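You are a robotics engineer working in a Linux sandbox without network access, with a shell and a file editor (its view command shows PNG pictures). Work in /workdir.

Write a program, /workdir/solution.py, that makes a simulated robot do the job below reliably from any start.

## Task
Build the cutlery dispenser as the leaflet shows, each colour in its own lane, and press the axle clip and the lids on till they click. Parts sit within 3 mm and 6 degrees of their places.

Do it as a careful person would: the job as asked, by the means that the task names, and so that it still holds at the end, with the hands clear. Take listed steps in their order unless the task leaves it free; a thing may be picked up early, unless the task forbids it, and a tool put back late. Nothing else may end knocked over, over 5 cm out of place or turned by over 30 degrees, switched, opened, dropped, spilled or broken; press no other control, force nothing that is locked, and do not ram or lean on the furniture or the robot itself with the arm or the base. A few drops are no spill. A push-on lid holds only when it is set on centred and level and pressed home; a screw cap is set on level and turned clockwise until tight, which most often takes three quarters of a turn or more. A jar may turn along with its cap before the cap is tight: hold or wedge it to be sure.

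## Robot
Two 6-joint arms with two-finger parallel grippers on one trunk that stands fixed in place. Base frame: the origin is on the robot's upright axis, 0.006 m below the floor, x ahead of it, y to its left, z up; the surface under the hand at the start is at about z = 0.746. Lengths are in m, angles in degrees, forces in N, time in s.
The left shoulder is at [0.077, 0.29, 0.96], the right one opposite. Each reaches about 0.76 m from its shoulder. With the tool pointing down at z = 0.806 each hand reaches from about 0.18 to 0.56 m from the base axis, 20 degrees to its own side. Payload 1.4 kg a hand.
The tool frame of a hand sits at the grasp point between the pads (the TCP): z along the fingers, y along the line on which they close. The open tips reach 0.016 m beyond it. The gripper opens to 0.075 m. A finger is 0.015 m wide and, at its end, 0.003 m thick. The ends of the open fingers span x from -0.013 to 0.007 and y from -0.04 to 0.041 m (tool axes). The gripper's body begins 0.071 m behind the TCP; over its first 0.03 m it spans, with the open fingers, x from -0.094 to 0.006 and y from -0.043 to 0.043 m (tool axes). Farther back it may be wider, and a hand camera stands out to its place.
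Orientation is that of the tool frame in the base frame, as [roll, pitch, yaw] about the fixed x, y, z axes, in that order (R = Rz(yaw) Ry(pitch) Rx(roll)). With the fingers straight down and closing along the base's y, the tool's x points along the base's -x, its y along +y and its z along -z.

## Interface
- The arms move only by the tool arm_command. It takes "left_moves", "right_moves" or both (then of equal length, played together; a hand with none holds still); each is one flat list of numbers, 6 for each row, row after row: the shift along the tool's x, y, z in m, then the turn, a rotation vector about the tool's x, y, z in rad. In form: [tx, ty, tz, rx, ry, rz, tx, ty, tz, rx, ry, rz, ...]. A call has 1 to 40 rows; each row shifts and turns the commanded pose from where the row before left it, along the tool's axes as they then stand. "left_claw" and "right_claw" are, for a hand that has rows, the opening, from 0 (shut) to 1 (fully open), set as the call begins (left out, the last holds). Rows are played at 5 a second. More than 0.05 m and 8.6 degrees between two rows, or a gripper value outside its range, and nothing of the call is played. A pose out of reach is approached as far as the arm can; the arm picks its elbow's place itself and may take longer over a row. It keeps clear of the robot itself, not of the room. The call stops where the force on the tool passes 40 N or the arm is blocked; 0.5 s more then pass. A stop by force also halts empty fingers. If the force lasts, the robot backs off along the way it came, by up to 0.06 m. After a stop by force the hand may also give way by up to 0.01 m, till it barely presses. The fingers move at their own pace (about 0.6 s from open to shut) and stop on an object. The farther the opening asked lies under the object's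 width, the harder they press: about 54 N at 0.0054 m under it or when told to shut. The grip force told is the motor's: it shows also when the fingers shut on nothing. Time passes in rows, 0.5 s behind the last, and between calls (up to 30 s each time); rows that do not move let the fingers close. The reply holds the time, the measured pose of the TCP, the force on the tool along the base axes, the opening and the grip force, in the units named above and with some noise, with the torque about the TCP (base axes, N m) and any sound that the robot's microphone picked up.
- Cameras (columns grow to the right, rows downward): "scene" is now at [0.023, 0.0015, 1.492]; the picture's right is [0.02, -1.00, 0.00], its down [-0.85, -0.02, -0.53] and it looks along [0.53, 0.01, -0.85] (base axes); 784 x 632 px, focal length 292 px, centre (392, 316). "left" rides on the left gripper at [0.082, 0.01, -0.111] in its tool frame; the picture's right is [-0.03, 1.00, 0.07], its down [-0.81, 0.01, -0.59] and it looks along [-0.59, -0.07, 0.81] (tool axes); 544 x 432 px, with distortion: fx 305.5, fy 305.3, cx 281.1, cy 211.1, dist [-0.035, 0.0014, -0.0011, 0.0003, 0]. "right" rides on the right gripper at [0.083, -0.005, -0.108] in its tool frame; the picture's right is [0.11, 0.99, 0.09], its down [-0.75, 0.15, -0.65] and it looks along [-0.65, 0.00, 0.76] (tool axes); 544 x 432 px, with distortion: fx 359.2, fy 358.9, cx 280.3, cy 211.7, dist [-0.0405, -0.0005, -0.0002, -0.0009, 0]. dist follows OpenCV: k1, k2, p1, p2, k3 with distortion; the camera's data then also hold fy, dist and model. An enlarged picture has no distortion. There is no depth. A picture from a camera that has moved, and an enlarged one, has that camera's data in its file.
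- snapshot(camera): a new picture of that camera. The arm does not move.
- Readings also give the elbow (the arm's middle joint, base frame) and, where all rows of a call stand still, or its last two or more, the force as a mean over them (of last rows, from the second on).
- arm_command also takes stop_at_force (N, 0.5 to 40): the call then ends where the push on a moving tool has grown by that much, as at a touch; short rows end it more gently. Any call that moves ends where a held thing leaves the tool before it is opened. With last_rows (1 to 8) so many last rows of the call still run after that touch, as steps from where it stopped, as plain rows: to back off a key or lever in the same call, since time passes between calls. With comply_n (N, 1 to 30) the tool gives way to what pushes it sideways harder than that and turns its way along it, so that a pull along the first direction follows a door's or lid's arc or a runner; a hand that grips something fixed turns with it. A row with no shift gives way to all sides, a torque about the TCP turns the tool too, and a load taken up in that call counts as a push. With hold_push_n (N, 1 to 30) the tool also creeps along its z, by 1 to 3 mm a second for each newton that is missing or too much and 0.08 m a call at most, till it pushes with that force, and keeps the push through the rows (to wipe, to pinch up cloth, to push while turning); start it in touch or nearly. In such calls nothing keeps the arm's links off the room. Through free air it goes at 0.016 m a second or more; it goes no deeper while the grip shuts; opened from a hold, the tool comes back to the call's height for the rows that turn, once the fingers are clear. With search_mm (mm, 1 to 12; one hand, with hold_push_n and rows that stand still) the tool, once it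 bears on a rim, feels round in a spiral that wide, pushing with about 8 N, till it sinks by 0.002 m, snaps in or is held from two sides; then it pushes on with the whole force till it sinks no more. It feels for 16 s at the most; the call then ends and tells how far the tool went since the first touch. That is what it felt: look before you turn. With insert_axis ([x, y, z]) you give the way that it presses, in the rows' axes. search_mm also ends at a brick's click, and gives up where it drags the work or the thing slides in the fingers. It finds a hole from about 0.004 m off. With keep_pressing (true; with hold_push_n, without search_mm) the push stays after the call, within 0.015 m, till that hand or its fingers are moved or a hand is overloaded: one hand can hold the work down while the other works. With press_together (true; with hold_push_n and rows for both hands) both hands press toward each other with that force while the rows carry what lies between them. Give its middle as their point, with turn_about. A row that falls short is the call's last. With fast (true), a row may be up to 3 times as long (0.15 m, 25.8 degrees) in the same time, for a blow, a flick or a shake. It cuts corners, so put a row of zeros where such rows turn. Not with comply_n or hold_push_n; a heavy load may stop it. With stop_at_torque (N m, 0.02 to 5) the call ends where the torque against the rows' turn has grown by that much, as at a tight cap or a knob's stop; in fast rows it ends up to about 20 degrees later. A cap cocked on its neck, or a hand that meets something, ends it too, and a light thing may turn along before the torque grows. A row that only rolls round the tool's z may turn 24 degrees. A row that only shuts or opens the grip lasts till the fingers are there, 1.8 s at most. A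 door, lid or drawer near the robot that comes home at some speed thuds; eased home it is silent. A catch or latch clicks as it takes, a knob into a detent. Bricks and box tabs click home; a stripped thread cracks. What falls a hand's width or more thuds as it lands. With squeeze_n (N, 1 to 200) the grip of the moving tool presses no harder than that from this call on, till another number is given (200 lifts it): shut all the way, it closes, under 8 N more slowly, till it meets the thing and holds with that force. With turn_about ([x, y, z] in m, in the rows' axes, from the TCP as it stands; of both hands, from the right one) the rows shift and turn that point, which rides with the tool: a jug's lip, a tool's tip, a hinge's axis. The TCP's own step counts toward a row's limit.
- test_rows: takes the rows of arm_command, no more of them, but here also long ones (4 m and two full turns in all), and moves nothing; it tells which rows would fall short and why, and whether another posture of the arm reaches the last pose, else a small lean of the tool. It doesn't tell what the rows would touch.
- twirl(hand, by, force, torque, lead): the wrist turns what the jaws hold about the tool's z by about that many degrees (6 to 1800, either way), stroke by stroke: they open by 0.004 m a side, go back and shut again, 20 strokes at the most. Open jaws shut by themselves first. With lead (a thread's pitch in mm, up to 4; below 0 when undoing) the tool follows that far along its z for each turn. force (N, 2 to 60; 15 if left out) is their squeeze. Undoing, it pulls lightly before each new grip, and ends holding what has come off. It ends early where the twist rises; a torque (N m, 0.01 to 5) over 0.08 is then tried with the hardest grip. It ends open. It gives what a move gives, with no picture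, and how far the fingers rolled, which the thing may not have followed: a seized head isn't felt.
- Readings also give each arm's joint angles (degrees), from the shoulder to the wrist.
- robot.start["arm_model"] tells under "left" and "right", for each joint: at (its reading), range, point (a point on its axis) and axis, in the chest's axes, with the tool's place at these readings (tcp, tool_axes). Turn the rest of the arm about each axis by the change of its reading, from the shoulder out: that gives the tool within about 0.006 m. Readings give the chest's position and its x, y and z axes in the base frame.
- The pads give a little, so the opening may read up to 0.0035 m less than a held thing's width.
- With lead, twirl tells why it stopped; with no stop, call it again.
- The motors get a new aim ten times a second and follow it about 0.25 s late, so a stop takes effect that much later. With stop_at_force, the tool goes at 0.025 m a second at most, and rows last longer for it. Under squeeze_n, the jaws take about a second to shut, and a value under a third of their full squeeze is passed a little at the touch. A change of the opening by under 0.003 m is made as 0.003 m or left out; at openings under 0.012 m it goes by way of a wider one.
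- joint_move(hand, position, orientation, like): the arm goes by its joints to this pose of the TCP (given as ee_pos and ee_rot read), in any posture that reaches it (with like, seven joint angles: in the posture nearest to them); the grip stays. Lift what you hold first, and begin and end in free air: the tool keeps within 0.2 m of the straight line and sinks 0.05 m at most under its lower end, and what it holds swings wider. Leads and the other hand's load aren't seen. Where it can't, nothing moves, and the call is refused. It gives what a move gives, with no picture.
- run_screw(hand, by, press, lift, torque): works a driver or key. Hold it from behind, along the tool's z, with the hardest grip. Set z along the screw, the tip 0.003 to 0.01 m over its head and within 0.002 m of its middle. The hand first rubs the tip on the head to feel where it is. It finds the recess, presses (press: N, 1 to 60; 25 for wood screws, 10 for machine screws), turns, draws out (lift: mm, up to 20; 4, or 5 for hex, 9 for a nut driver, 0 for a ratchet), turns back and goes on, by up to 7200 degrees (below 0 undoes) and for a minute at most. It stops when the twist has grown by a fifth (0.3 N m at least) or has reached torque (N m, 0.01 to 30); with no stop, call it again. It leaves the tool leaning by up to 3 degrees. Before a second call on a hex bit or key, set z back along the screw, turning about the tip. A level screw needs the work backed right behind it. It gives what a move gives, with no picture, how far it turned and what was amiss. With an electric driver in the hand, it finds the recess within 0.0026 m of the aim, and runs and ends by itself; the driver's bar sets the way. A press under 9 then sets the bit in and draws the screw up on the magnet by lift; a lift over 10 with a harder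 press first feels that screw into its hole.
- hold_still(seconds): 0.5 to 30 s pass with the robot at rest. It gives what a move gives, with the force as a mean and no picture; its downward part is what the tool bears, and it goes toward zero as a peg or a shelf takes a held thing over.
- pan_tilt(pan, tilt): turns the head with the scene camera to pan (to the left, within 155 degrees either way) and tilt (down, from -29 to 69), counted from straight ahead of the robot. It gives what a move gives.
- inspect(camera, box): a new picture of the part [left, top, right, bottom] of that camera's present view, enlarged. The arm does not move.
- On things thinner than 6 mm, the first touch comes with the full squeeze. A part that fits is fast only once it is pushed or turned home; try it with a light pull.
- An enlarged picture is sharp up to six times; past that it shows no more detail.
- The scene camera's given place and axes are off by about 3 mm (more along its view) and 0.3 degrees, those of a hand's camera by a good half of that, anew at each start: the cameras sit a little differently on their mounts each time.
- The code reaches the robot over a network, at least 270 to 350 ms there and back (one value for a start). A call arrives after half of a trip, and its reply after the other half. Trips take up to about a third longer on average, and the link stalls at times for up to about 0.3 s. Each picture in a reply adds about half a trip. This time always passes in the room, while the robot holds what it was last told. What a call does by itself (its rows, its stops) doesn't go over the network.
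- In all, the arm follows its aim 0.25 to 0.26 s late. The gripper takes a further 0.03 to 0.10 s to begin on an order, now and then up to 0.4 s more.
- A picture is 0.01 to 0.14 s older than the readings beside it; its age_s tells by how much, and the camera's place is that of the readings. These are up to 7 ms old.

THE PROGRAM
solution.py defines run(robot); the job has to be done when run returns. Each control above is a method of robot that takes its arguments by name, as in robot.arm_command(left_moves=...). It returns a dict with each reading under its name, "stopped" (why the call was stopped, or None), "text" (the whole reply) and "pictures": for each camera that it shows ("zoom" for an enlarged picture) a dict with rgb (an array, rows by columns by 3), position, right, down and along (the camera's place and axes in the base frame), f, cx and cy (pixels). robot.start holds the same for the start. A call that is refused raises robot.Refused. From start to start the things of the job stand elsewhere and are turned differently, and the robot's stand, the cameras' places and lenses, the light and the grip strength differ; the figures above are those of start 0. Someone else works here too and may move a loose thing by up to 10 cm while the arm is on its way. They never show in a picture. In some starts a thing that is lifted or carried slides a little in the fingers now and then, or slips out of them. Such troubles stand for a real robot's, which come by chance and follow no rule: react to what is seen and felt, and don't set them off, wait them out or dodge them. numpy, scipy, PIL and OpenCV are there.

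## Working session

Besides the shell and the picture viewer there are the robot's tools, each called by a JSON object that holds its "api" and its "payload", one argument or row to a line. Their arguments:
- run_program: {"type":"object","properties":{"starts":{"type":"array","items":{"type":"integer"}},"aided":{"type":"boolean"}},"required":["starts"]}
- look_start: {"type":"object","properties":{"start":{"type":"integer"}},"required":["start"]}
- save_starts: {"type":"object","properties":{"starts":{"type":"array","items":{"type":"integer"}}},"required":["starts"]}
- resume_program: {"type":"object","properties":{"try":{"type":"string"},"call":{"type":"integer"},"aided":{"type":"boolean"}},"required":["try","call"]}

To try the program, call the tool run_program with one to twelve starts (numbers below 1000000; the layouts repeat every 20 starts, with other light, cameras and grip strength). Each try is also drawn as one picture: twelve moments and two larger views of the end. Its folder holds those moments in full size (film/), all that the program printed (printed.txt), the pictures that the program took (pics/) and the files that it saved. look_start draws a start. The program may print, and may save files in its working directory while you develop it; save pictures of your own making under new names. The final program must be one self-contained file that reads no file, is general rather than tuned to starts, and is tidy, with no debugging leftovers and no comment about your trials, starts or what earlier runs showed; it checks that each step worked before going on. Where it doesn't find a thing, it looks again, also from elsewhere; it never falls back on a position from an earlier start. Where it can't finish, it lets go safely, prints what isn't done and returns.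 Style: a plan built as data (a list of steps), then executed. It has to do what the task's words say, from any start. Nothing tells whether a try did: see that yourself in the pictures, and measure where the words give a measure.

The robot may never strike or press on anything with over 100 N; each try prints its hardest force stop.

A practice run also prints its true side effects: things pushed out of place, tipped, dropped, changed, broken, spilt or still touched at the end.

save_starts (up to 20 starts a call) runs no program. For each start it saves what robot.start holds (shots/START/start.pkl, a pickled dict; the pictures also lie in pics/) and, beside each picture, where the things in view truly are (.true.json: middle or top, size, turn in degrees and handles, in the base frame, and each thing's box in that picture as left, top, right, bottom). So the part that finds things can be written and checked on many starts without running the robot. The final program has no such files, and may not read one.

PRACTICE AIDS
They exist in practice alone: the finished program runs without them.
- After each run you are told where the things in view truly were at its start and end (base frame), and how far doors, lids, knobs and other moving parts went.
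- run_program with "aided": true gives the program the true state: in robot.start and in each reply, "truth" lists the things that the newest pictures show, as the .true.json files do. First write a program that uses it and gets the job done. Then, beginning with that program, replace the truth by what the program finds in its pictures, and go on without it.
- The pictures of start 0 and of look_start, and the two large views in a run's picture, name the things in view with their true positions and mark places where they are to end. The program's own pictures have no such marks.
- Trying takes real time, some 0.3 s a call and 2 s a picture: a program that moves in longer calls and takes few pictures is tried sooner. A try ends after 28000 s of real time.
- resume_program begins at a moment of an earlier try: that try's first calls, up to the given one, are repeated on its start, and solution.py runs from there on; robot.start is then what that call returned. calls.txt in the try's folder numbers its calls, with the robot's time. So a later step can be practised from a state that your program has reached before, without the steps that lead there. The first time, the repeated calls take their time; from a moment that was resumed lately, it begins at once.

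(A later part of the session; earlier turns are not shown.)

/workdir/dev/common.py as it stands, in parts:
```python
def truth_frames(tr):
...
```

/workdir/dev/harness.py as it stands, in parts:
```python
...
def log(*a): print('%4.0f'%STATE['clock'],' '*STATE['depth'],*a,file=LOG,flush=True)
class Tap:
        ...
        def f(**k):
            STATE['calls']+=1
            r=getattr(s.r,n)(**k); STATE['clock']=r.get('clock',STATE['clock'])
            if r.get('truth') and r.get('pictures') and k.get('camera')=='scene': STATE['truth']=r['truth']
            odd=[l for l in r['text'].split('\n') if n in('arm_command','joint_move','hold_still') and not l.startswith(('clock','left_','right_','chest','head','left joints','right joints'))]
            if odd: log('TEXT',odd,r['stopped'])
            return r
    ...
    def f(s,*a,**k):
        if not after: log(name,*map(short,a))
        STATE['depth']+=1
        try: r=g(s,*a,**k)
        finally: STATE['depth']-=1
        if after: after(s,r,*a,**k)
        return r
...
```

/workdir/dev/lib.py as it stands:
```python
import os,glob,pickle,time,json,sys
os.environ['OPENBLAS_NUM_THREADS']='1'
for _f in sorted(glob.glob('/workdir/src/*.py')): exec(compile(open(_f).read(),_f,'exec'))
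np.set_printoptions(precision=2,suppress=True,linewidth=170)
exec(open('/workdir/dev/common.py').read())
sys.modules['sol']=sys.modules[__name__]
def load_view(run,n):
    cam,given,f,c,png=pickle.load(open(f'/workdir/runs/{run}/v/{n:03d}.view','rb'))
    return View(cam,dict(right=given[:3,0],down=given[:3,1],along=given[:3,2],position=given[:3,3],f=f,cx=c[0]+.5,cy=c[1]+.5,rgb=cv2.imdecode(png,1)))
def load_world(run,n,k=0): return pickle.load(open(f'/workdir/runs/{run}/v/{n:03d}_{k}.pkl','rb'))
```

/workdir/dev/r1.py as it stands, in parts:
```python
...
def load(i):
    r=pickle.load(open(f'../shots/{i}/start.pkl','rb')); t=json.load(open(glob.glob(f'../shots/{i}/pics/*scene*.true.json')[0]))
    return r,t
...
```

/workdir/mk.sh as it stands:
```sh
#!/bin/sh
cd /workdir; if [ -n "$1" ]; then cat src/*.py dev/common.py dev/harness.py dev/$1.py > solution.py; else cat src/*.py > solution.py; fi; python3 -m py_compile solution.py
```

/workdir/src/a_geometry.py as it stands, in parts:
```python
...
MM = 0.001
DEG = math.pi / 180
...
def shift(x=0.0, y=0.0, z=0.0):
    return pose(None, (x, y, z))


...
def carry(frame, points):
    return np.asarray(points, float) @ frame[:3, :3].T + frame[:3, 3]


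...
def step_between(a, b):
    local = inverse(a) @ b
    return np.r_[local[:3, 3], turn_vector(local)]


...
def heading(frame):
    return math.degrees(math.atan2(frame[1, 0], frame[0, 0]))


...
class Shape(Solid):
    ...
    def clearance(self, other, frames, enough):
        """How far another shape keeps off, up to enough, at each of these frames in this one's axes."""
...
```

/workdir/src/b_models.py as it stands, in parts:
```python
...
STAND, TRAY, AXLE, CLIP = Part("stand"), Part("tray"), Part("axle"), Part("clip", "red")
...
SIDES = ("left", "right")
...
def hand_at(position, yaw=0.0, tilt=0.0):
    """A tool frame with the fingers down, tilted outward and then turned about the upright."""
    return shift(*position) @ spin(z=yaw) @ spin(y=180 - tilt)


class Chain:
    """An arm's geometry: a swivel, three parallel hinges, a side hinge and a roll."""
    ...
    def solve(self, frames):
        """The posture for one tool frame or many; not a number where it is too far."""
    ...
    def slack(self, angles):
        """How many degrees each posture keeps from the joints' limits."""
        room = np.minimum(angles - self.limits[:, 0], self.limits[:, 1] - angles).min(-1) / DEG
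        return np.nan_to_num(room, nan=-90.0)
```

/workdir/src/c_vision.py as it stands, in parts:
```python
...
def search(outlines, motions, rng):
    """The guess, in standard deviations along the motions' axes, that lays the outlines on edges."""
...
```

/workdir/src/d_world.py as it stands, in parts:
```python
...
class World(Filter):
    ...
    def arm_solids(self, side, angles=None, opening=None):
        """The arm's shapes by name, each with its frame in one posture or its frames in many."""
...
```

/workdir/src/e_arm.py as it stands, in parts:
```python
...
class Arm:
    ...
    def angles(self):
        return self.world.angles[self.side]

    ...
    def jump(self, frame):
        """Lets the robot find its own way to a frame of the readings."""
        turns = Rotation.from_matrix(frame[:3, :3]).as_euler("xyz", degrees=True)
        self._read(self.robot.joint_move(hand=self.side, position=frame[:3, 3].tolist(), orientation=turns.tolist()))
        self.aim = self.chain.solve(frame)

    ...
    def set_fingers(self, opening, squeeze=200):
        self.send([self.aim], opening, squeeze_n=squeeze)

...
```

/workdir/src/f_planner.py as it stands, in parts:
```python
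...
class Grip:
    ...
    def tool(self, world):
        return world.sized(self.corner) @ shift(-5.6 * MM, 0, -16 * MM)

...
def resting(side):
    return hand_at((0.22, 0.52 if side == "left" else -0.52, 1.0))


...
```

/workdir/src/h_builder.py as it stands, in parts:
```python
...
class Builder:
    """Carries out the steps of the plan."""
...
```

```bash
cd /workdir && ls runs | tail -8; ls runs/013*; ls runs/013*/film; ls start0/pics; cat dev/r1.py; tail -30 runs/013*/log.txt | cut -c1-330
```

```text
009_start3
010_start3
010_start9
011_start9
012_start24
012_start31
012_start34
013_start22
calls.txt
ck_end.pkl
ck_green_lever.pkl
ck_orange_lever.pkl
ck_tray.pkl
film
film.png
log.txt
pics
printed.txt
solution.py
v
00_0s.png
01_17s.png
02_28s.png
03_48s.png
04_67s.png
05_89s.png
06_102s.png
07_124s.png
08_149s.png
09_181s.png
10_201s.png
11_230s.png
000_left.json
000_left.png
000_right.json
000_right.png
000_scene.json
000_scene.png
from lib import *
def load(i):
    r=pickle.load(open(f'../shots/{i}/start.pkl','rb')); t=json.load(open(glob.glob(f'../shots/{i}/pics/*scene*.true.json')[0]))
    return r,t
if __name__=='__main__':
  for i in range(20):
    r,t=load(i)
    if i==0: print(type(t), list(t)[:5] if isinstance(t,dict) else t[0], {k:v for k,v in r['pictures']['left'].items() if k!='rgb'})
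    B,s=truth_frames(t['things'] if isinstance(t,dict) else t); ch={sd:Chain(r['arm_model'][sd],r['chest position']) for sd in SIDES}
    if i==0:
        for sd in SIDES:
            q=np.radians([20,30,60,40,70,50]); print((ch[sd].solve(ch[sd].tool(q))-q)/DEG)
    S=shift(.015)@B[STAND]
    def least(sd,p,up,yaw=0):
        for t in range(0,95,5):
            if all(ch[sd].slack(ch[sd].solve(S@hand_at(np.array(p)*MM*s+[0,0,u],yaw,t)))>6 for u in(0,up)): return '%2d'%t
        return '--'
    print('%2d'%i,'lid',' '.join(least('left',(30,l,172),.02)+'/'+least('right',(30,l,172),.02) for l in LANES),' mag',' '.join(least('left',(35,l,155),.04) for l in LANES),
      ' mid',' '.join(least('left',(90,l,155),.04) for l in LANES),' lever',least('left',(-50,-66,80),.04),' clip',least('left',(-10,110,100),.03),least('right',(-15,110,95),.025),least('right',(-10,105,95),.025,90),' tray',least('right',(-93,0,28),.04,90))
 201     fit #56 s stand 0.84/460 d0.1 a0.0, green lev 0.82/153, tray 0.73/126
 201     fit #56 s 
 201    watch [-95.3 147.   64.1  -3.6  -4.5  -7.8] sd [1.3 0.8 0.5 0.4 0.4 1. ]
 205     mv l 2 dq [  1.   20.8 -11.3 -13.    0.    4.3] err [  1.9  37.8 -25.2 -26.6   1.9   9.7] F [-2.  4. 22.] [-115.6  163.1   23.8    1.1    1.1   -9.6]
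 207     mv l 2 dq [  0.   16.  -11.3 -14.1  -0.9   4. ] err [  0.   34.2 -20.3 -25.3  -1.9   5.8] F [-1. -2.  0.] [-96.8 138.3  56.3  -5.7  -3.7  -8.2]
 208     mv l 2 dq [  0.8  19.6 -11.2 -12.4   0.6   3.7] err [  1.1  34.5 -26.5 -18.4  -3.6   6.2] F [-1.  0. -0.] [-97.8 159.7  28.1  -2.3  -4.8  -5. ]
 210     mv l 2 dq [  0.   15.4 -11.7 -11.8  -2.9   2. ] err [ -0.2  34.5 -22.3 -22.9  -0.1   4.3] F [-1. -0.  1.] [-99.  129.9  50.5  -9.   -5.   -8.8]
 212     mv l 2 dq [  0.   19.3 -11.8 -11.5   0.4   2.9] err [  1.3  34.7 -26.9 -17.5  -1.7   5.2] F [-1. -1.  0.] [-97.6 150.7  25.6  -6.7  -5.1  -6. ]
 214     mv l 2 dq [  0.9  16.2 -12.2 -10.8  -0.7   2.5] err [  0.3  34.9 -24.7 -20.1   1.2   4.8] F [-0. -1.  1.] [-102.5  131.1   39.8  -10.8   -5.9   -8.8]
 214    settled 165.18
 214     fit #57 l stand 0.80/647 d2.7 a0.3, green lev 0.74/69, tray 0.76/142
 214     fit #57 l orange le 0.63/89 d0.9 a0.3
 214     fit #58 s stand 0.85/592 d0.1 a0.0, green lev 0.84/191, tray 0.65/161
 214     fit #58 s 
 214    watch [-101.1  127.4   41.8  -11.4   -6.    -9.1] sd [1.2 0.8 0.5 0.3 0.5 0.9]
 217     mv l 2 dq [  0.   19.1 -12.6 -10.6   0.9   2.4] err [  1.1  34.8 -28.6 -14.4  -0.2   4.8] F [-0. -2.  1.] [-98.9 143.5  24.7 -10.4  -7.1  -7. ]
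 219     mv l 2 dq [  0.   16.4 -13.1  -9.1  -1.4   2. ] err [  1.5  35.5 -25.3 -18.5   2.4   4.2] F [-1. -1.  1.] [-95.4 128.1  40.3 -15.   -6.6  -9. ]
 221     mv l 2 dq [  1.3  19.  -13.2  -8.9   1.8   2.9] err [  2.   34.3 -28.9 -13.    1.    5.2] F [-1.  0.  1.] [-98.5 141.1  20.9 -13.2  -6.9  -7.3]
 222     mv l 2 dq [  0.8  16.2 -13.6  -7.9   0.    2.1] err [  1.   34.1 -26.8 -14.5   0.4   4.1] F [-1.  0.  2.] [-94.7 128.5  38.1 -16.   -9.   -8.1]
 224     mv l 2 dq [  0.8  18.4 -13.9  -7.4   1.    1.9] err [  0.5  32.4 -30.2  -8.8   0.3   3.1] F [ 0. -1.  0.] [-100.6  133.3   20.1  -15.4   -9.2   -7.6]
 226     mv l 2 dq [  0.   15.3 -14.4  -5.7   0.1   1. ] err [ -0.3  32.5 -28.1 -10.6   0.9   1.9] F [-1. -1.  1.] [-96.  121.   37.7 -18.3 -11.1  -8.3]
 226    settled 152.24
 226     fit #59 l stand 0.79/520 d1.4 a0.2, green lev 0.82/59, tray 0.82/146
 226     fit #59 l orange le 0.72/88 d0.7 a0.5
 226     fit #60 s stand 0.83/726 d0.1 a0.0, green lev 0.84/191, tray 0.76/193
 226     fit #60 s orange le 0.78/51 d1.2 a0.1
 226    watch [-94.3 117.4  39.7 -18.8 -11.   -8.8] sd [0.4 0.4 0.4 0.3 0.4 0.5]
 230     TEXT ['stops so far: 1, the hardest at 100 N', "stopped in row 7 (left hand): the force on the tool passed its limit at 100 N (the readings are from after the stop) (hand on the robot's body); the commanded pose is now the measured one"] stopped in row 7 (left hand): the force on the tool passed its limit at 100 N (the 
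 230  SETBACK the left arm was stopped: stopped in row 7 (left hand): the force on the tool passed its limit at 100 N (the readings are from after the stop) (hand on the robot's body); the commanded pose is now the measured one
 230  CHECKPOINT end call 138
```

View /workdir/start0/pics/000_scene.png

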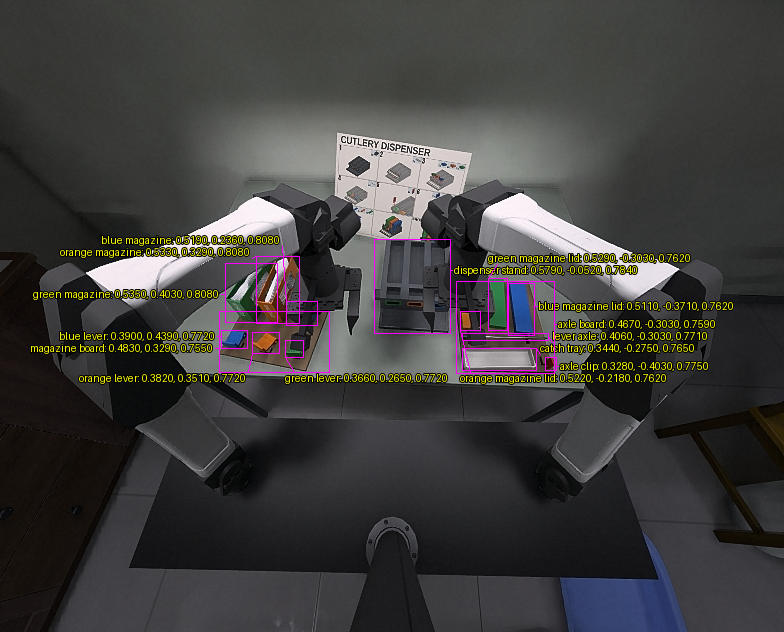

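View /workdir/runs/013_start22/film.png

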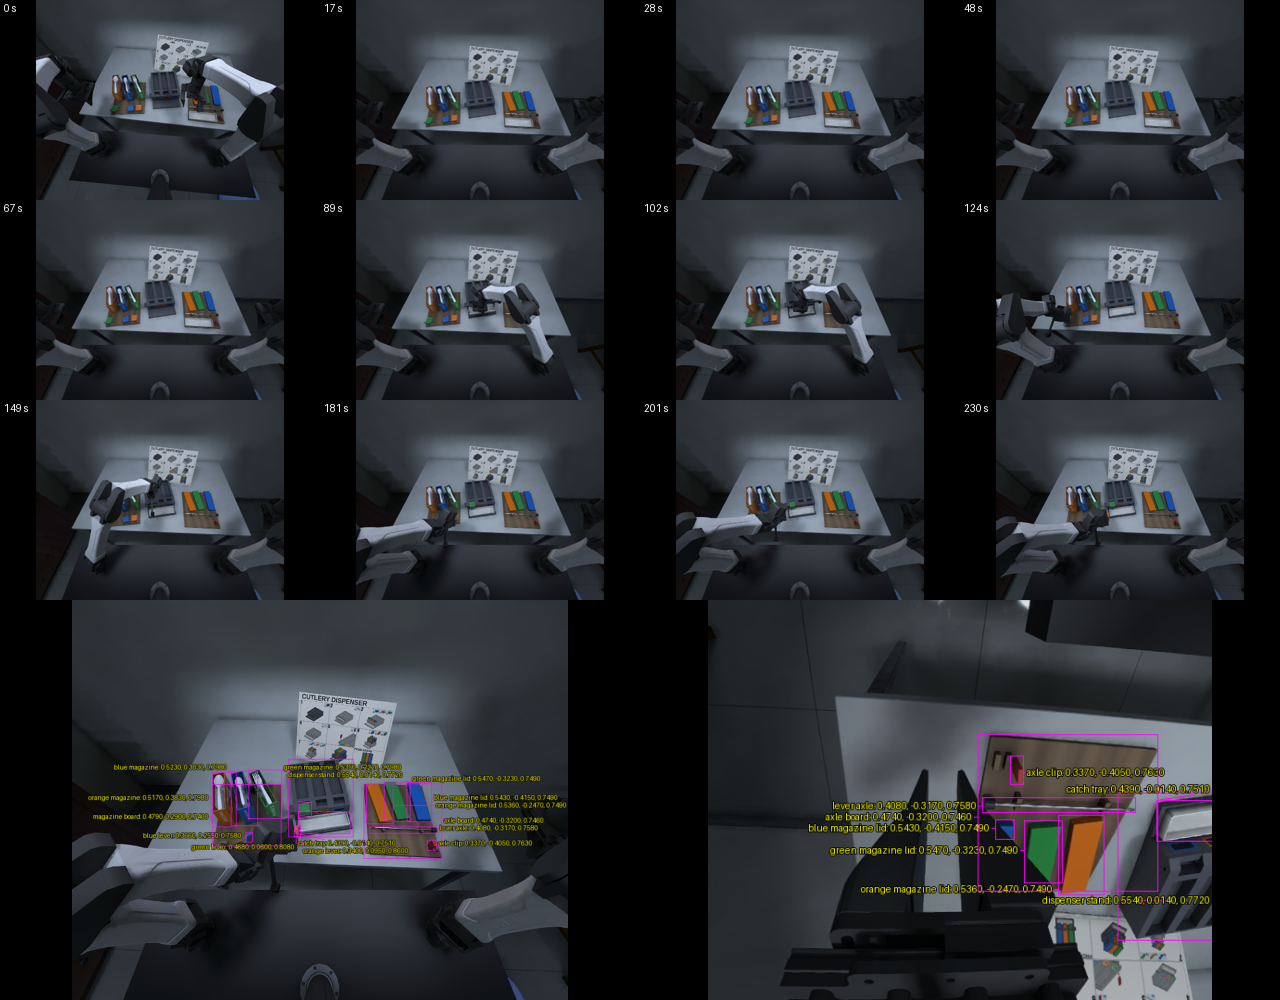

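```bash
cd /workdir && sed -n '/CHECKPOINT green/,/CHECKPOINT orange/p' runs/013*/log.txt | cut -c1-200; grep -m1 'out of reach' runs/013*/log.txt
```

```text
 102  CHECKPOINT green lever call 59
 102  put_in green lever
 102   fetch green lever
 102    park right
 110     mv r 21 dq  err [ 0.   0.2  0.2 -0.7 -0.   0.1] F [ 2. -1.  2.] 
 110    pick left green lever grip([-38.   0.  -3.] z[ 0.34  0.   -0.94] c0.2)
 114     mv l 12 dq  err [ 0.1 -0.3 -0.  -0.1  0.1 -0. ] F [-0.  1.  2.] 
 114     fit #35 l stand 0.82/50 d6.3 a0.5, green mag 0.82/69, orange ma 0.73/111, blue maga 0.78/32
 114     fit #35 l green lev 0.87/140 d0.4 a0.4
 116     mv l 2 dq [ 0.4  0.5  0.6 -1.4  0.1 -0. ] err [-0.1 -0.1 -0.2  0.1 -0.3 -0.2] F [0. 2. 2.] 
 116     fit #36 l stand 0.79/53 d0.7 a0.1, green mag 0.84/65, orange ma 0.75/100, blue maga 0.77/31
 116     fit #36 l green lev 0.87/145 d0.3 a0.2
 118     mv l 4 dq [-0.2  4.1  1.  -5.2 -0.2 -0.2] err [ 0.2  0.1  0.1 -0.1 -0.1  0.1] F [-1.  0.  2.] 
 118     fit #37 l green lev 0.85/137 d0.2 a0.1
 120      mv l 2 dq [ 0.   0.6  0.  -0.5  0.  -0.1] err [ 0.   0.2 -0.3  0.5  0.1 -0.2] F [ 0. -0.  2.] 
 120     settled 0.28
 120     close_on left green lever grip([-38.   0.  -3.] z[ 0.34  0.   -0.94] c0.2)
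 122      fingers (0, 30) 0.0411 26.9
 124     mv l 5 dq  err [ 0.1  0.1 -0.2  0.1  0.1  0.2] F [ 0. -0. -3.] [-62.6 328.6 -15.4  -0.2  -1.2 -19.3]
 124     fit #38 l green lev 0.86/96 d0.2 a0.2
 124   insert left green lever
 132    mv l 35 dq  err [ 0.1  0.3 -0.2 -0.   0.3  0.2] F [-5.  3. -1.] [ 0.1  1.5 40.9 -0.1  0.2 -0.1]
 132     fit #39 l stand 0.83/732 d2.1 a0.2, tray 0.89/78
 132     fit #39 l green lev 0.88/96 d0.1 a0.2
 132     fit #40 s stand 0.84/910 d0.2 a0.0, tray 0.73/203
 132     fit #40 s 
 132    watch [-1.  -0.1 40.5 -0.1  0.1 -0.2] sd [1.5 0.5 1.  0.5 0.4 0.6]
 135    mv l 2 dq [-0.   0.6  0.6 -1.2  0.1  0.1] err [ 0.   0.1  0.2 -0.3  0.1  0. ] F [ 0. -1.  1.] [-0.3 -0.2 28.3 -0.   0.1 -0.1]
 137     mv l 2 dq [0. 0. 0. 0. 0. 0.] err [-0.   0.  -0.1  0.3  0.1  0.1] F [-0. -1.  1.] [ 0.  -0.5 28.  -0.1 -0.  -0.1]
 138     mv l 2 dq [0.  0.1 0.  0.  0.  0.1] err [-0.   0.2 -0.  -0.   0.   0.1] F [-1.  0. -0.] [-0.  -0.1 27.6 -0.  -0.  -0. ]
 138    settled 0.35
 138     fit #41 l stand 0.84/691 d0.7 a0.1, tray 0.89/95
 138     fit #41 l green lev 0.87/97 d0.2 a0.1
 138     fit #42 s stand 0.84/899 d0.2 a0.0, tray 0.74/212
 138     fit #42 s 
 138    watch [-0.3 -0.7 27.7 -0.1 -0.1 -0. ] sd [1.2 0.4 0.8 0.4 0.4 0.5]
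 141     mv l 2 dq [0.  0.1 0.  0.  0.1 0. ] err [ 0.   0.1 -0.1  0.1  0.2  0. ] F [-1.  0.  1.] [-0.3 -0.6 27.4 -0.1 -0.1 -0. ]
 142     mv l 2 dq [0.  0.1 0.  0.  0.1 0. ] err [ 0.   0.1 -0.   0.   0.2  0. ] F [-0. -0.  1.] [-0.4 -0.5 27.4 -0.1 -0.1 -0. ]
 144     mv l 2 dq [0.  0.  0.  0.  0.1 0. ] err [ 0.  -0.1  0.1 -0.1  0.1 -0.3] F [-1. -0.  1.] [-0.3 -0.3 27.3 -0.1 -0.1  0.3]
 145     mv l 2 dq [ 0.   0.   0.   0.   0.1 -0.1] err [ 0.  -0.   0.  -0.  -0.1 -0.2] F [-1.  0.  1.] [ 0.1  0.3 27.3  0.1 -0.2  0.3]
 146     mv l 2 dq [ 0.   0.   0.   0.  -0.  -0.1] err [-0.  -0.1  0.  -0.  -0.  -0.1] F [ 0. -0.  2.] [-0.1  0.3 26.8  0.1 -0.1  0.2]
 146    settled 0.35
 146     fit #43 l stand 0.83/693 d0.3 a0.0, tray 0.89/95
 146     fit #43 l green lev 0.87/97 d0.1 a0.0
 146     fit #44 s stand 0.84/897 d0.1 a0.0, tray 0.73/212
 146     fit #44 s 
 146    watch [-0.   0.3 26.6  0.2 -0.1  0.3] sd [1.  0.4 0.7 0.4 0.3 0.5]
 149    mv l 4 dq [ 0.   0.9  0.  -0.5  0.   0. ] err [ 0.   0.8 -0.2 -0.2  0.1  0.3] F [-2.  2.  3.] [-0.3  0.6 22.3  0.4  0.   0.1]
 152    mv l 7 dq  err [-0.1 -0.2  0.9 -1.2 -0.1 -0.1] F [-1. -1.  3.] [-0.5  0.2 -0.   0.4  0.3  0. ]
 152   let_go left stand
 153    fingers (np.float64(0.05388200894538299),) 0.0542 0.0
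 153   check left green lever
 155    mv l 5 dq  err [ 0.  -1.   0.2 -0.  -0.   0.2] F [ 0.  0. -2.] 
 155    fit #45 l stand 0.84/676 d1.4 a0.1
 155    fit #45 l green lev 0.83/149 d0.8 a0.6
 155    fit #46 s stand 0.84/885 d0.1 a0.0
 155    fit #46 s green lev 0.87/19 d0.1 a0.1
 155    SEATED green lever True [-0.4 -0.2  0.2  0.  -0.1  0. ] true [ 0.4 -0.4  0.8 -0.  -0.   0. ]
 155  CHECKPOINT orange lever call 91
 174     TEXT ["left hand out of reach, approached as far as the arm can: row 4 (row 4: the arm would meet the robot's body; short by 0.01 m and 0.0 degrees)"] None
```

```bash
cd /workdir && cat > dev/probe.py <<'EOF'
def run(robot):
    os.makedirs('v',exist_ok=True); b=STATE['b']=Builder(robot); L,R=b.arms['left'],b.arms['right']; out=[]
    def test(tag,f0,d):
        cur=L.chain.tool(L.aim); fr=[cur,f0]+[shift(*(np.array(d)*k))@f0 for k in range(1,38)]
        rows=[step_between(a,c) for a,c in zip(fr,fr[1:])]
        try: r=robot.test_rows(left_moves=np.ravel(rows).tolist()); t=r['text']
        except robot.Refused as e: t='REFUSED '+str(e)
        out.append((tag,fr,t,R.angles.copy(),L.opening,R.opening)); log(tag,t[:260])
    R.jump(resting('right'))
    for y in (0.1,0.3,0.44):
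        L.jump(hand_at((0.42,y,0.85),0,20))
        for tilt in (0,20,45,65):
            for z in (0.76,0.82,0.88): test(('ped',y,tilt,z),hand_at((0.42,y,z),0,tilt),(-0.006,0,0))
    L.jump(hand_at((0.3,0.05,1.0),0,20))
    for tilt in (30,50): test(('top',tilt),hand_at((0.27,0.0,1.0),0,tilt),(0,0,-0.006))
    for op in (0.05,0.006):
        for tilt in (30,45,70):
            L.jump(hand_at((0.4,0.12,0.92),-90,tilt)); R.jump(hand_at((0.4,-0.03,0.92),90,tilt)); L.set_fingers(op); R.set_fingers(op)
            test(('hh',op,tilt),hand_at((0.4,0.11,0.92),-90,tilt),(0,-0.004,0))
    pickle.dump((out,b.world),open('probe.pkl','wb'))
EOF
./mk.sh probe
```

```text
(no output)
```

{"api": "run_program", "payload": {
  "starts": [22]
}}

```text
start 22: the program ran to its end; ended at 50 s after 73 calls; force stops 0; side effects: none; picture: runs/014_start22/film.png
truly, at the start (base frame, m): dispenser stand middle [0.554, 0.014, 0.772], turned -81.0 degrees; catch tray middle [0.342, -0.284, 0.752], turned 87.0 degrees; green lever middle [0.356, 0.379, 0.758], turned -100.0 degrees; green magazine middle [0.535, 0.222, 0.798], turned -60.0 degrees; orange lever middle [0.375, 0.195, 0.758], turned -84.0 degrees; orange magazine middle [0.517, 0.383, 0.798], turned -74.0 degrees; blue lever middle [0.365, 0.255, 0.758], turned -74.0 degrees; blue magazine middle [0.523, 0.303, 0.798], turned -70.0 degrees; lever axle middle [0.408, -0.317, 0.758], turned 177.0 degrees; green magazine lid middle [0.547, -0.323, 0.749], turned -84.0 degrees; orange magazine lid middle [0.536, -0.247, 0.749], turned 99.0 degrees; blue magazine lid middle [0.543, -0.415, 0.749], turned 89.0 degrees; axle clip middle [0.337, -0.405, 0.763], turned 97.0 degrees; axle board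 middle [0.474, -0.32, 0.746], turned -93.0 degrees; magazine board middle [0.479, 0.29, 0.74], turned -84.0 degrees
truly, at the end (base frame, m): dispenser stand middle [0.554, 0.014, 0.772], turned -81.0 degrees; catch tray middle [0.342, -0.284, 0.752], turned 87.0 degrees; green lever middle [0.356, 0.379, 0.758], turned -100.0 degrees; green magazine middle [0.546, 0.239, 0.798], turned -68.0 degrees; orange lever middle [0.375, 0.195, 0.758], turned -84.0 degrees; orange magazine middle [0.568, 0.503, 0.754], turned -92.0 degrees; blue lever middle [0.365, 0.255, 0.758], turned -74.0 degrees; blue magazine middle [0.541, 0.314, 0.798], turned -61.0 degrees; lever axle middle [0.408, -0.317, 0.758], turned 177.0 degrees; green magazine lid middle [0.547, -0.323, 0.749], turned -84.0 degrees; orange magazine lid middle [0.536, -0.247, 0.749], turned 99.0 degrees; blue magazine lid middle [0.543, -0.415, 0.749], turned 89.0 degrees; axle clip middle [0.337, -0.405, 0.763], turned 97.0 degrees; magazine board middle [0.479, 0.29, 0.74], turned -84.0 degrees; axle board middle [0.474, -0.32, 0.746], turned -93.0 degrees
```

```bash
cd /workdir/dev && sed -n '2p;8p;40p' ../runs/014*/log.txt | cut -c1-300; cat > pr.py <<'EOF'
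from lib import *
import re
out,w=pickle.load(open(glob.glob('../runs/014*/probe.pkl')[0],'rb'))
for s in SIDES: w.value[s,'sag']=np.zeros(6); w.backlash[s]=np.zeros(6)
for tag,fr,t,ra,lo,ro in out:
    m=re.search(r'row (\d+): ([^;)]*)',t)
    if not m: print(tag,'ok' if 'REF' not in t else t[:60]); continue
    k=int(m.group(1)); f=fr[k]; q=w.chain['left'].solve(f)
    if tag[0]=='hh':
        A=w.arm_solids('left',q[None],lo); B=w.arm_solids('right',ra,ro)
        c=sorted((float(sb.clearance(sa,np.linalg.inv(fb)@fa,.1)[0])*1000,str(na),str(nb)) for na,(sa,fa) in A.items() for nb,(sb,fb) in B.items())
        print(tag,k,m.group(2),'tcp gap',(f[1,3]+.03).round(3),c[0])
    else: print(tag,k,m.group(2)[-22:],'tcp',(f[:3,3]*1000).round(),'cam',((f@w.mount['left'])[:3,3]*1000).round(),(q/DEG).round()[1:4])
print(w.chain['left'].limits.T/DEG); print(w.chain['left'].points)
EOF
python3 pr.py
```

```text
   0  ('ped', 0.1, 0, 0.82) every row is in reach
   0  ('ped', 0.1, 45, 0.82) left hand would fall short: row 18, 19, 20, 21, 22, 23, 24, 25, 26, 27, 28, 29, 30, 31, 32, 33, 34, 35, 36, 37, 38 (row 18: the arm would meet the robot's body; short by 0.005 m and 0.0 degrees; no clear posture reaches the last pose from here; it does with th
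   0  fingers (0.05,) 0.05 0.1
('ped', 0.1, 0, 0.76) ok
('ped', 0.1, 0, 0.82) ok
('ped', 0.1, 0, 0.88) ok
('ped', 0.1, 20, 0.76) 22  meet the robot's body tcp [294. 100. 760.] cam [175. 107. 833.] [ 23. 133.   9.]
('ped', 0.1, 20, 0.82) ok
('ped', 0.1, 20, 0.88) ok
('ped', 0.1, 45, 0.76) 19  meet the robot's body tcp [312. 100. 760.] cam [174. 107. 776.] [ 23. 148. -23.]
('ped', 0.1, 45, 0.82) 18  meet the robot's body tcp [318. 100. 820.] cam [180. 107. 836.] [  8. 145.  -6.]
('ped', 0.1, 45, 0.88) ok
('ped', 0.1, 65, 0.76) 17  meet the robot's body tcp [324. 100. 760.] cam [189. 107. 728.] [ 37. 156. -63.]
('ped', 0.1, 65, 0.82) 18  meet the robot's body tcp [318. 100. 820.] cam [183. 107. 788.] [ 15. 157. -42.]
('ped', 0.1, 65, 0.88) 18  meet the robot's body tcp [318. 100. 880.] cam [183. 107. 848.] [ -2. 153. -20.]
('ped', 0.3, 0, 0.76) 38  meet the robot's body tcp [198. 300. 760.] cam [111. 307. 869.] [  9. 156.  15.]
('ped', 0.3, 0, 0.82) 34  meet the robot's body tcp [222. 300. 820.] cam [135. 307. 929.] [ -1. 145.  36.]
('ped', 0.3, 0, 0.88) 35  meet the robot's body tcp [216. 300. 880.] cam [129. 307. 989.] [-11. 138.  53.]
('ped', 0.3, 20, 0.76) 22  meet the robot's body tcp [294. 300. 760.] cam [175. 307. 833.] [ 10. 154.  -4.]
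('ped', 0.3, 20, 0.82) 32  meet the robot's body tcp [234. 300. 820.] cam [115. 307. 893.] [-20. 160.  21.]
('ped', 0.3, 20, 0.88) 28  meet the robot's body tcp [258. 300. 880.] cam [139. 307. 953.] [-22. 145.  37.]
('ped', 0.3, 45, 0.76) 19  meet the robot's body tcp [312. 300. 760.] cam [174. 307. 776.] [ 17. 173. -55.]
('ped', 0.3, 45, 0.82) 18  meet the robot's body tcp [318. 300. 820.] cam [180. 307. 836.] [-13. 168. -20.]
('ped', 0.3, 45, 0.88) 28  meet the robot's body tcp [258. 300. 880.] cam [120. 307. 896.] [-53. 165.  22.]
('ped', 0.3, 65, 0.76) 3  (1 is at the shoulder tcp [408. 300. 760.] cam [273. 307. 728.] [ 45. 162. -92.]
('ped', 0.3, 65, 0.82) 12  (1 is at the shoulder tcp [354. 300. 820.] cam [219. 307. 788.] [ 16. 177. -78.]
('ped', 0.3, 65, 0.88) 17  (1 is at the shoulder tcp [324. 300. 880.] cam [189. 307. 848.] [-37. 177. -25.]
('ped', 0.44, 0, 0.76) ok
('ped', 0.44, 0, 0.82) ok
('ped', 0.44, 0, 0.88) ok
('ped', 0.44, 20, 0.76) ok
('ped', 0.44, 20, 0.82) ok
('ped', 0.44, 20, 0.88) ok
('ped', 0.44, 45, 0.76) 33  meet the robot's body tcp [228. 440. 760.] cam [ 90. 447. 776.] [ 10. 169. -27.]
('ped', 0.44, 45, 0.82) 37  meet the robot's body tcp [204. 440. 820.] cam [ 66. 447. 836.] [-17. 165.  12.]
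('ped', 0.44, 45, 0.88) ok
('ped', 0.44, 65, 0.76) 17  meet the robot's body tcp [324. 440. 760.] cam [189. 447. 728.] [ 42. 167. -85.]
('ped', 0.44, 65, 0.82) 32  meet the robot's body tcp [234. 440. 820.] cam [ 99. 447. 788.] [ -3. 173. -21.]
('ped', 0.44, 65, 0.88) ok
('top', 30) 33  meet the robot's body tcp [270.   0. 808.] cam [140.   7. 859.] [ 23. 119.  22.]
('top', 50) 25  meet the robot's body tcp [270.   0. 856.] cam [131.   7. 860.] [ 15. 125.  17.]
('hh', 0.05, 30) 23 the arm would meet the other arm tcp gap 0.052 (-19.600726664066315, "('left', 'palm')", "('right', 'palm')")
('hh', 0.05, 45) ok
('hh', 0.05, 70) ok
('hh', 0.006, 30) 23 the arm would meet the other arm tcp gap 0.052 (-19.271045923233032, "('left', 'palm')", "('right', 'palm')")
('hh', 0.006, 45) ok
('hh', 0.006, 70) ok
[[-148.  -88.   20.  -88.    2. -118.]
 [ 173.  118.  175.   88.  178.  118.]]
[[0.06 0.3  0.92]
 [0.08 0.3  0.96]
 [0.08 0.3  1.22]
 [0.32 0.3  1.28]
 [0.36 0.3  1.21]
 [0.32 0.3  1.17]]
```

```bash
cd /workdir/dev && cat > r2.py <<'EOF'
from r1 import *
for i in range(20):
    r,t=load(i); B,s=truth_frames(t['things'] if isinstance(t,dict) else t); ch={sd:Chain(r['arm_model'][sd],r['chest position']) for sd in SIDES}
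    def rng(sd,S,p,up,yaw,sl=3):
        ok=[t for t in range(-45,95,5) if all(ch[sd].slack(ch[sd].solve(S@hand_at(np.array(p)*MM*s+[0,0,u],yaw,t)))>sl for u in(0,up))]
        return '%3d..%2d'%(ok[0],ok[-1]) if ok else '   --  '
    S=B[STAND]
    print('%2d'%i,(carry(S,np.array([-10,110,80])*MM*s)*1000).round(),'%3.0f'%heading(S),'R face',rng('right',S,(-10,110,83),.025,0),'R edge',rng('right',S,(-10,110,83),.025,90),'L face',rng('left',S,(-10,110,83),.025,0),'| clip',(B[CLIP][:2,3]*1000).round(),'%3.0f'%heading(B[CLIP]),rng('right',B[CLIP],(0,0,26),.03,0),'L',rng('left',B[CLIP],(0,0,26),.03,-90))
EOF
python3 r2.py
```

```text
 0 [528.  47. 823.]  -3 R face  35..90 R edge  35..90 L face  15..85 | clip [ 328. -403.]   6 -40..65 L    --  
 1 [536. 110. 830.]   2 R face  45..90 R edge  55..90 L face  10..85 | clip [ 345. -438.]   3 -35..65 L    --  
 2 [478. 108. 814.]   9 R face  30..90 R edge  40..90 L face  -5..80 | clip [ 337. -405.]   7 -40..65 L    --  
 3 [483.  98. 832.]  -3 R face  35..90 R edge  35..90 L face   0..80 | clip [ 376. -430.]   2 -25..65 L    --  
 4 [580.  66. 816.]  -6 R face  50..90 R edge  55..90 L face  25..90 | clip [ 330. -365.]   1 -40..50 L  65..90
 5 [516. 119. 824.]  -1 R face  45..90 R edge  50..90 L face   5..80 | clip [ 335. -398.] -11 -35..55 L    --  
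 6 [504. 154. 818.]   5 R face  50..90 R edge  55..90 L face   0..80 | clip [ 368. -313.]  10 -35..60 L  55..90
 7 [518.  65. 825.] -13 R face  40..90 R edge  35..90 L face  10..85 | clip [ 393. -388.] -12 -25..65 L    --  
 8 [515.  89. 822.]  -6 R face  40..90 R edge  40..90 L face  10..85 | clip [ 359. -349.]   1 -35..60 L  65..90
 9 [533. 172. 835.] -10 R face  75..90 R edge  55..90 L face   5..80 | clip [ 387. -415.]  10 -25..70 L    --  
10 [554. 139. 825.]  -6 R face  65..90 R edge  60..90 L face  15..85 | clip [ 331. -361.]   1 -35..50 L  65..90
11 [500. 109. 819.]  -6 R face  40..90 R edge  40..90 L face   5..80 | clip [ 356. -310.] -26 -35..60 L  80..85
12 [459. 158. 822.]  13 R face  40..90 R edge  50..90 L face -10..80 | clip [ 371. -343.]  -2 -30..60 L  70..90
13 [550. 158. 821.]  -2 R face  65..90 R edge  65..90 L face  10..85 | clip [ 330. -344.]   3 -40..50 L  60..90
14 [483. -11. 832.]  -9 R face  10..90 R edge  10..90 L face  15..85 | clip [ 356. -474.] -19 -25..65 L    --  
15 [543.  55. 830.]   4 R face  35..90 R edge  50..90 L face  20..90 | clip [ 399. -461.]   5 -20..70 L    --  
16 [539.  87. 824.]  -6 R face  45..90 R edge  45..90 L face  15..85 | clip [ 373. -382.]   3 -30..65 L    --  
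17 [516. 127. 829.]   5 R face  45..90 R edge  55..90 L face   5..85 | clip [ 384. -362.] -15 -25..60 L    --  
18 [518.  88. 823.]  -5 R face  40..90 R edge  40..90 L face  10..85 | clip [ 351. -394.]  -9 -30..60 L    --  
19 [495. 110. 824.]  -3 R face  40..90 R edge  40..90 L face   0..80 | clip [ 359. -430.]  -1 -30..65 L    --  
```

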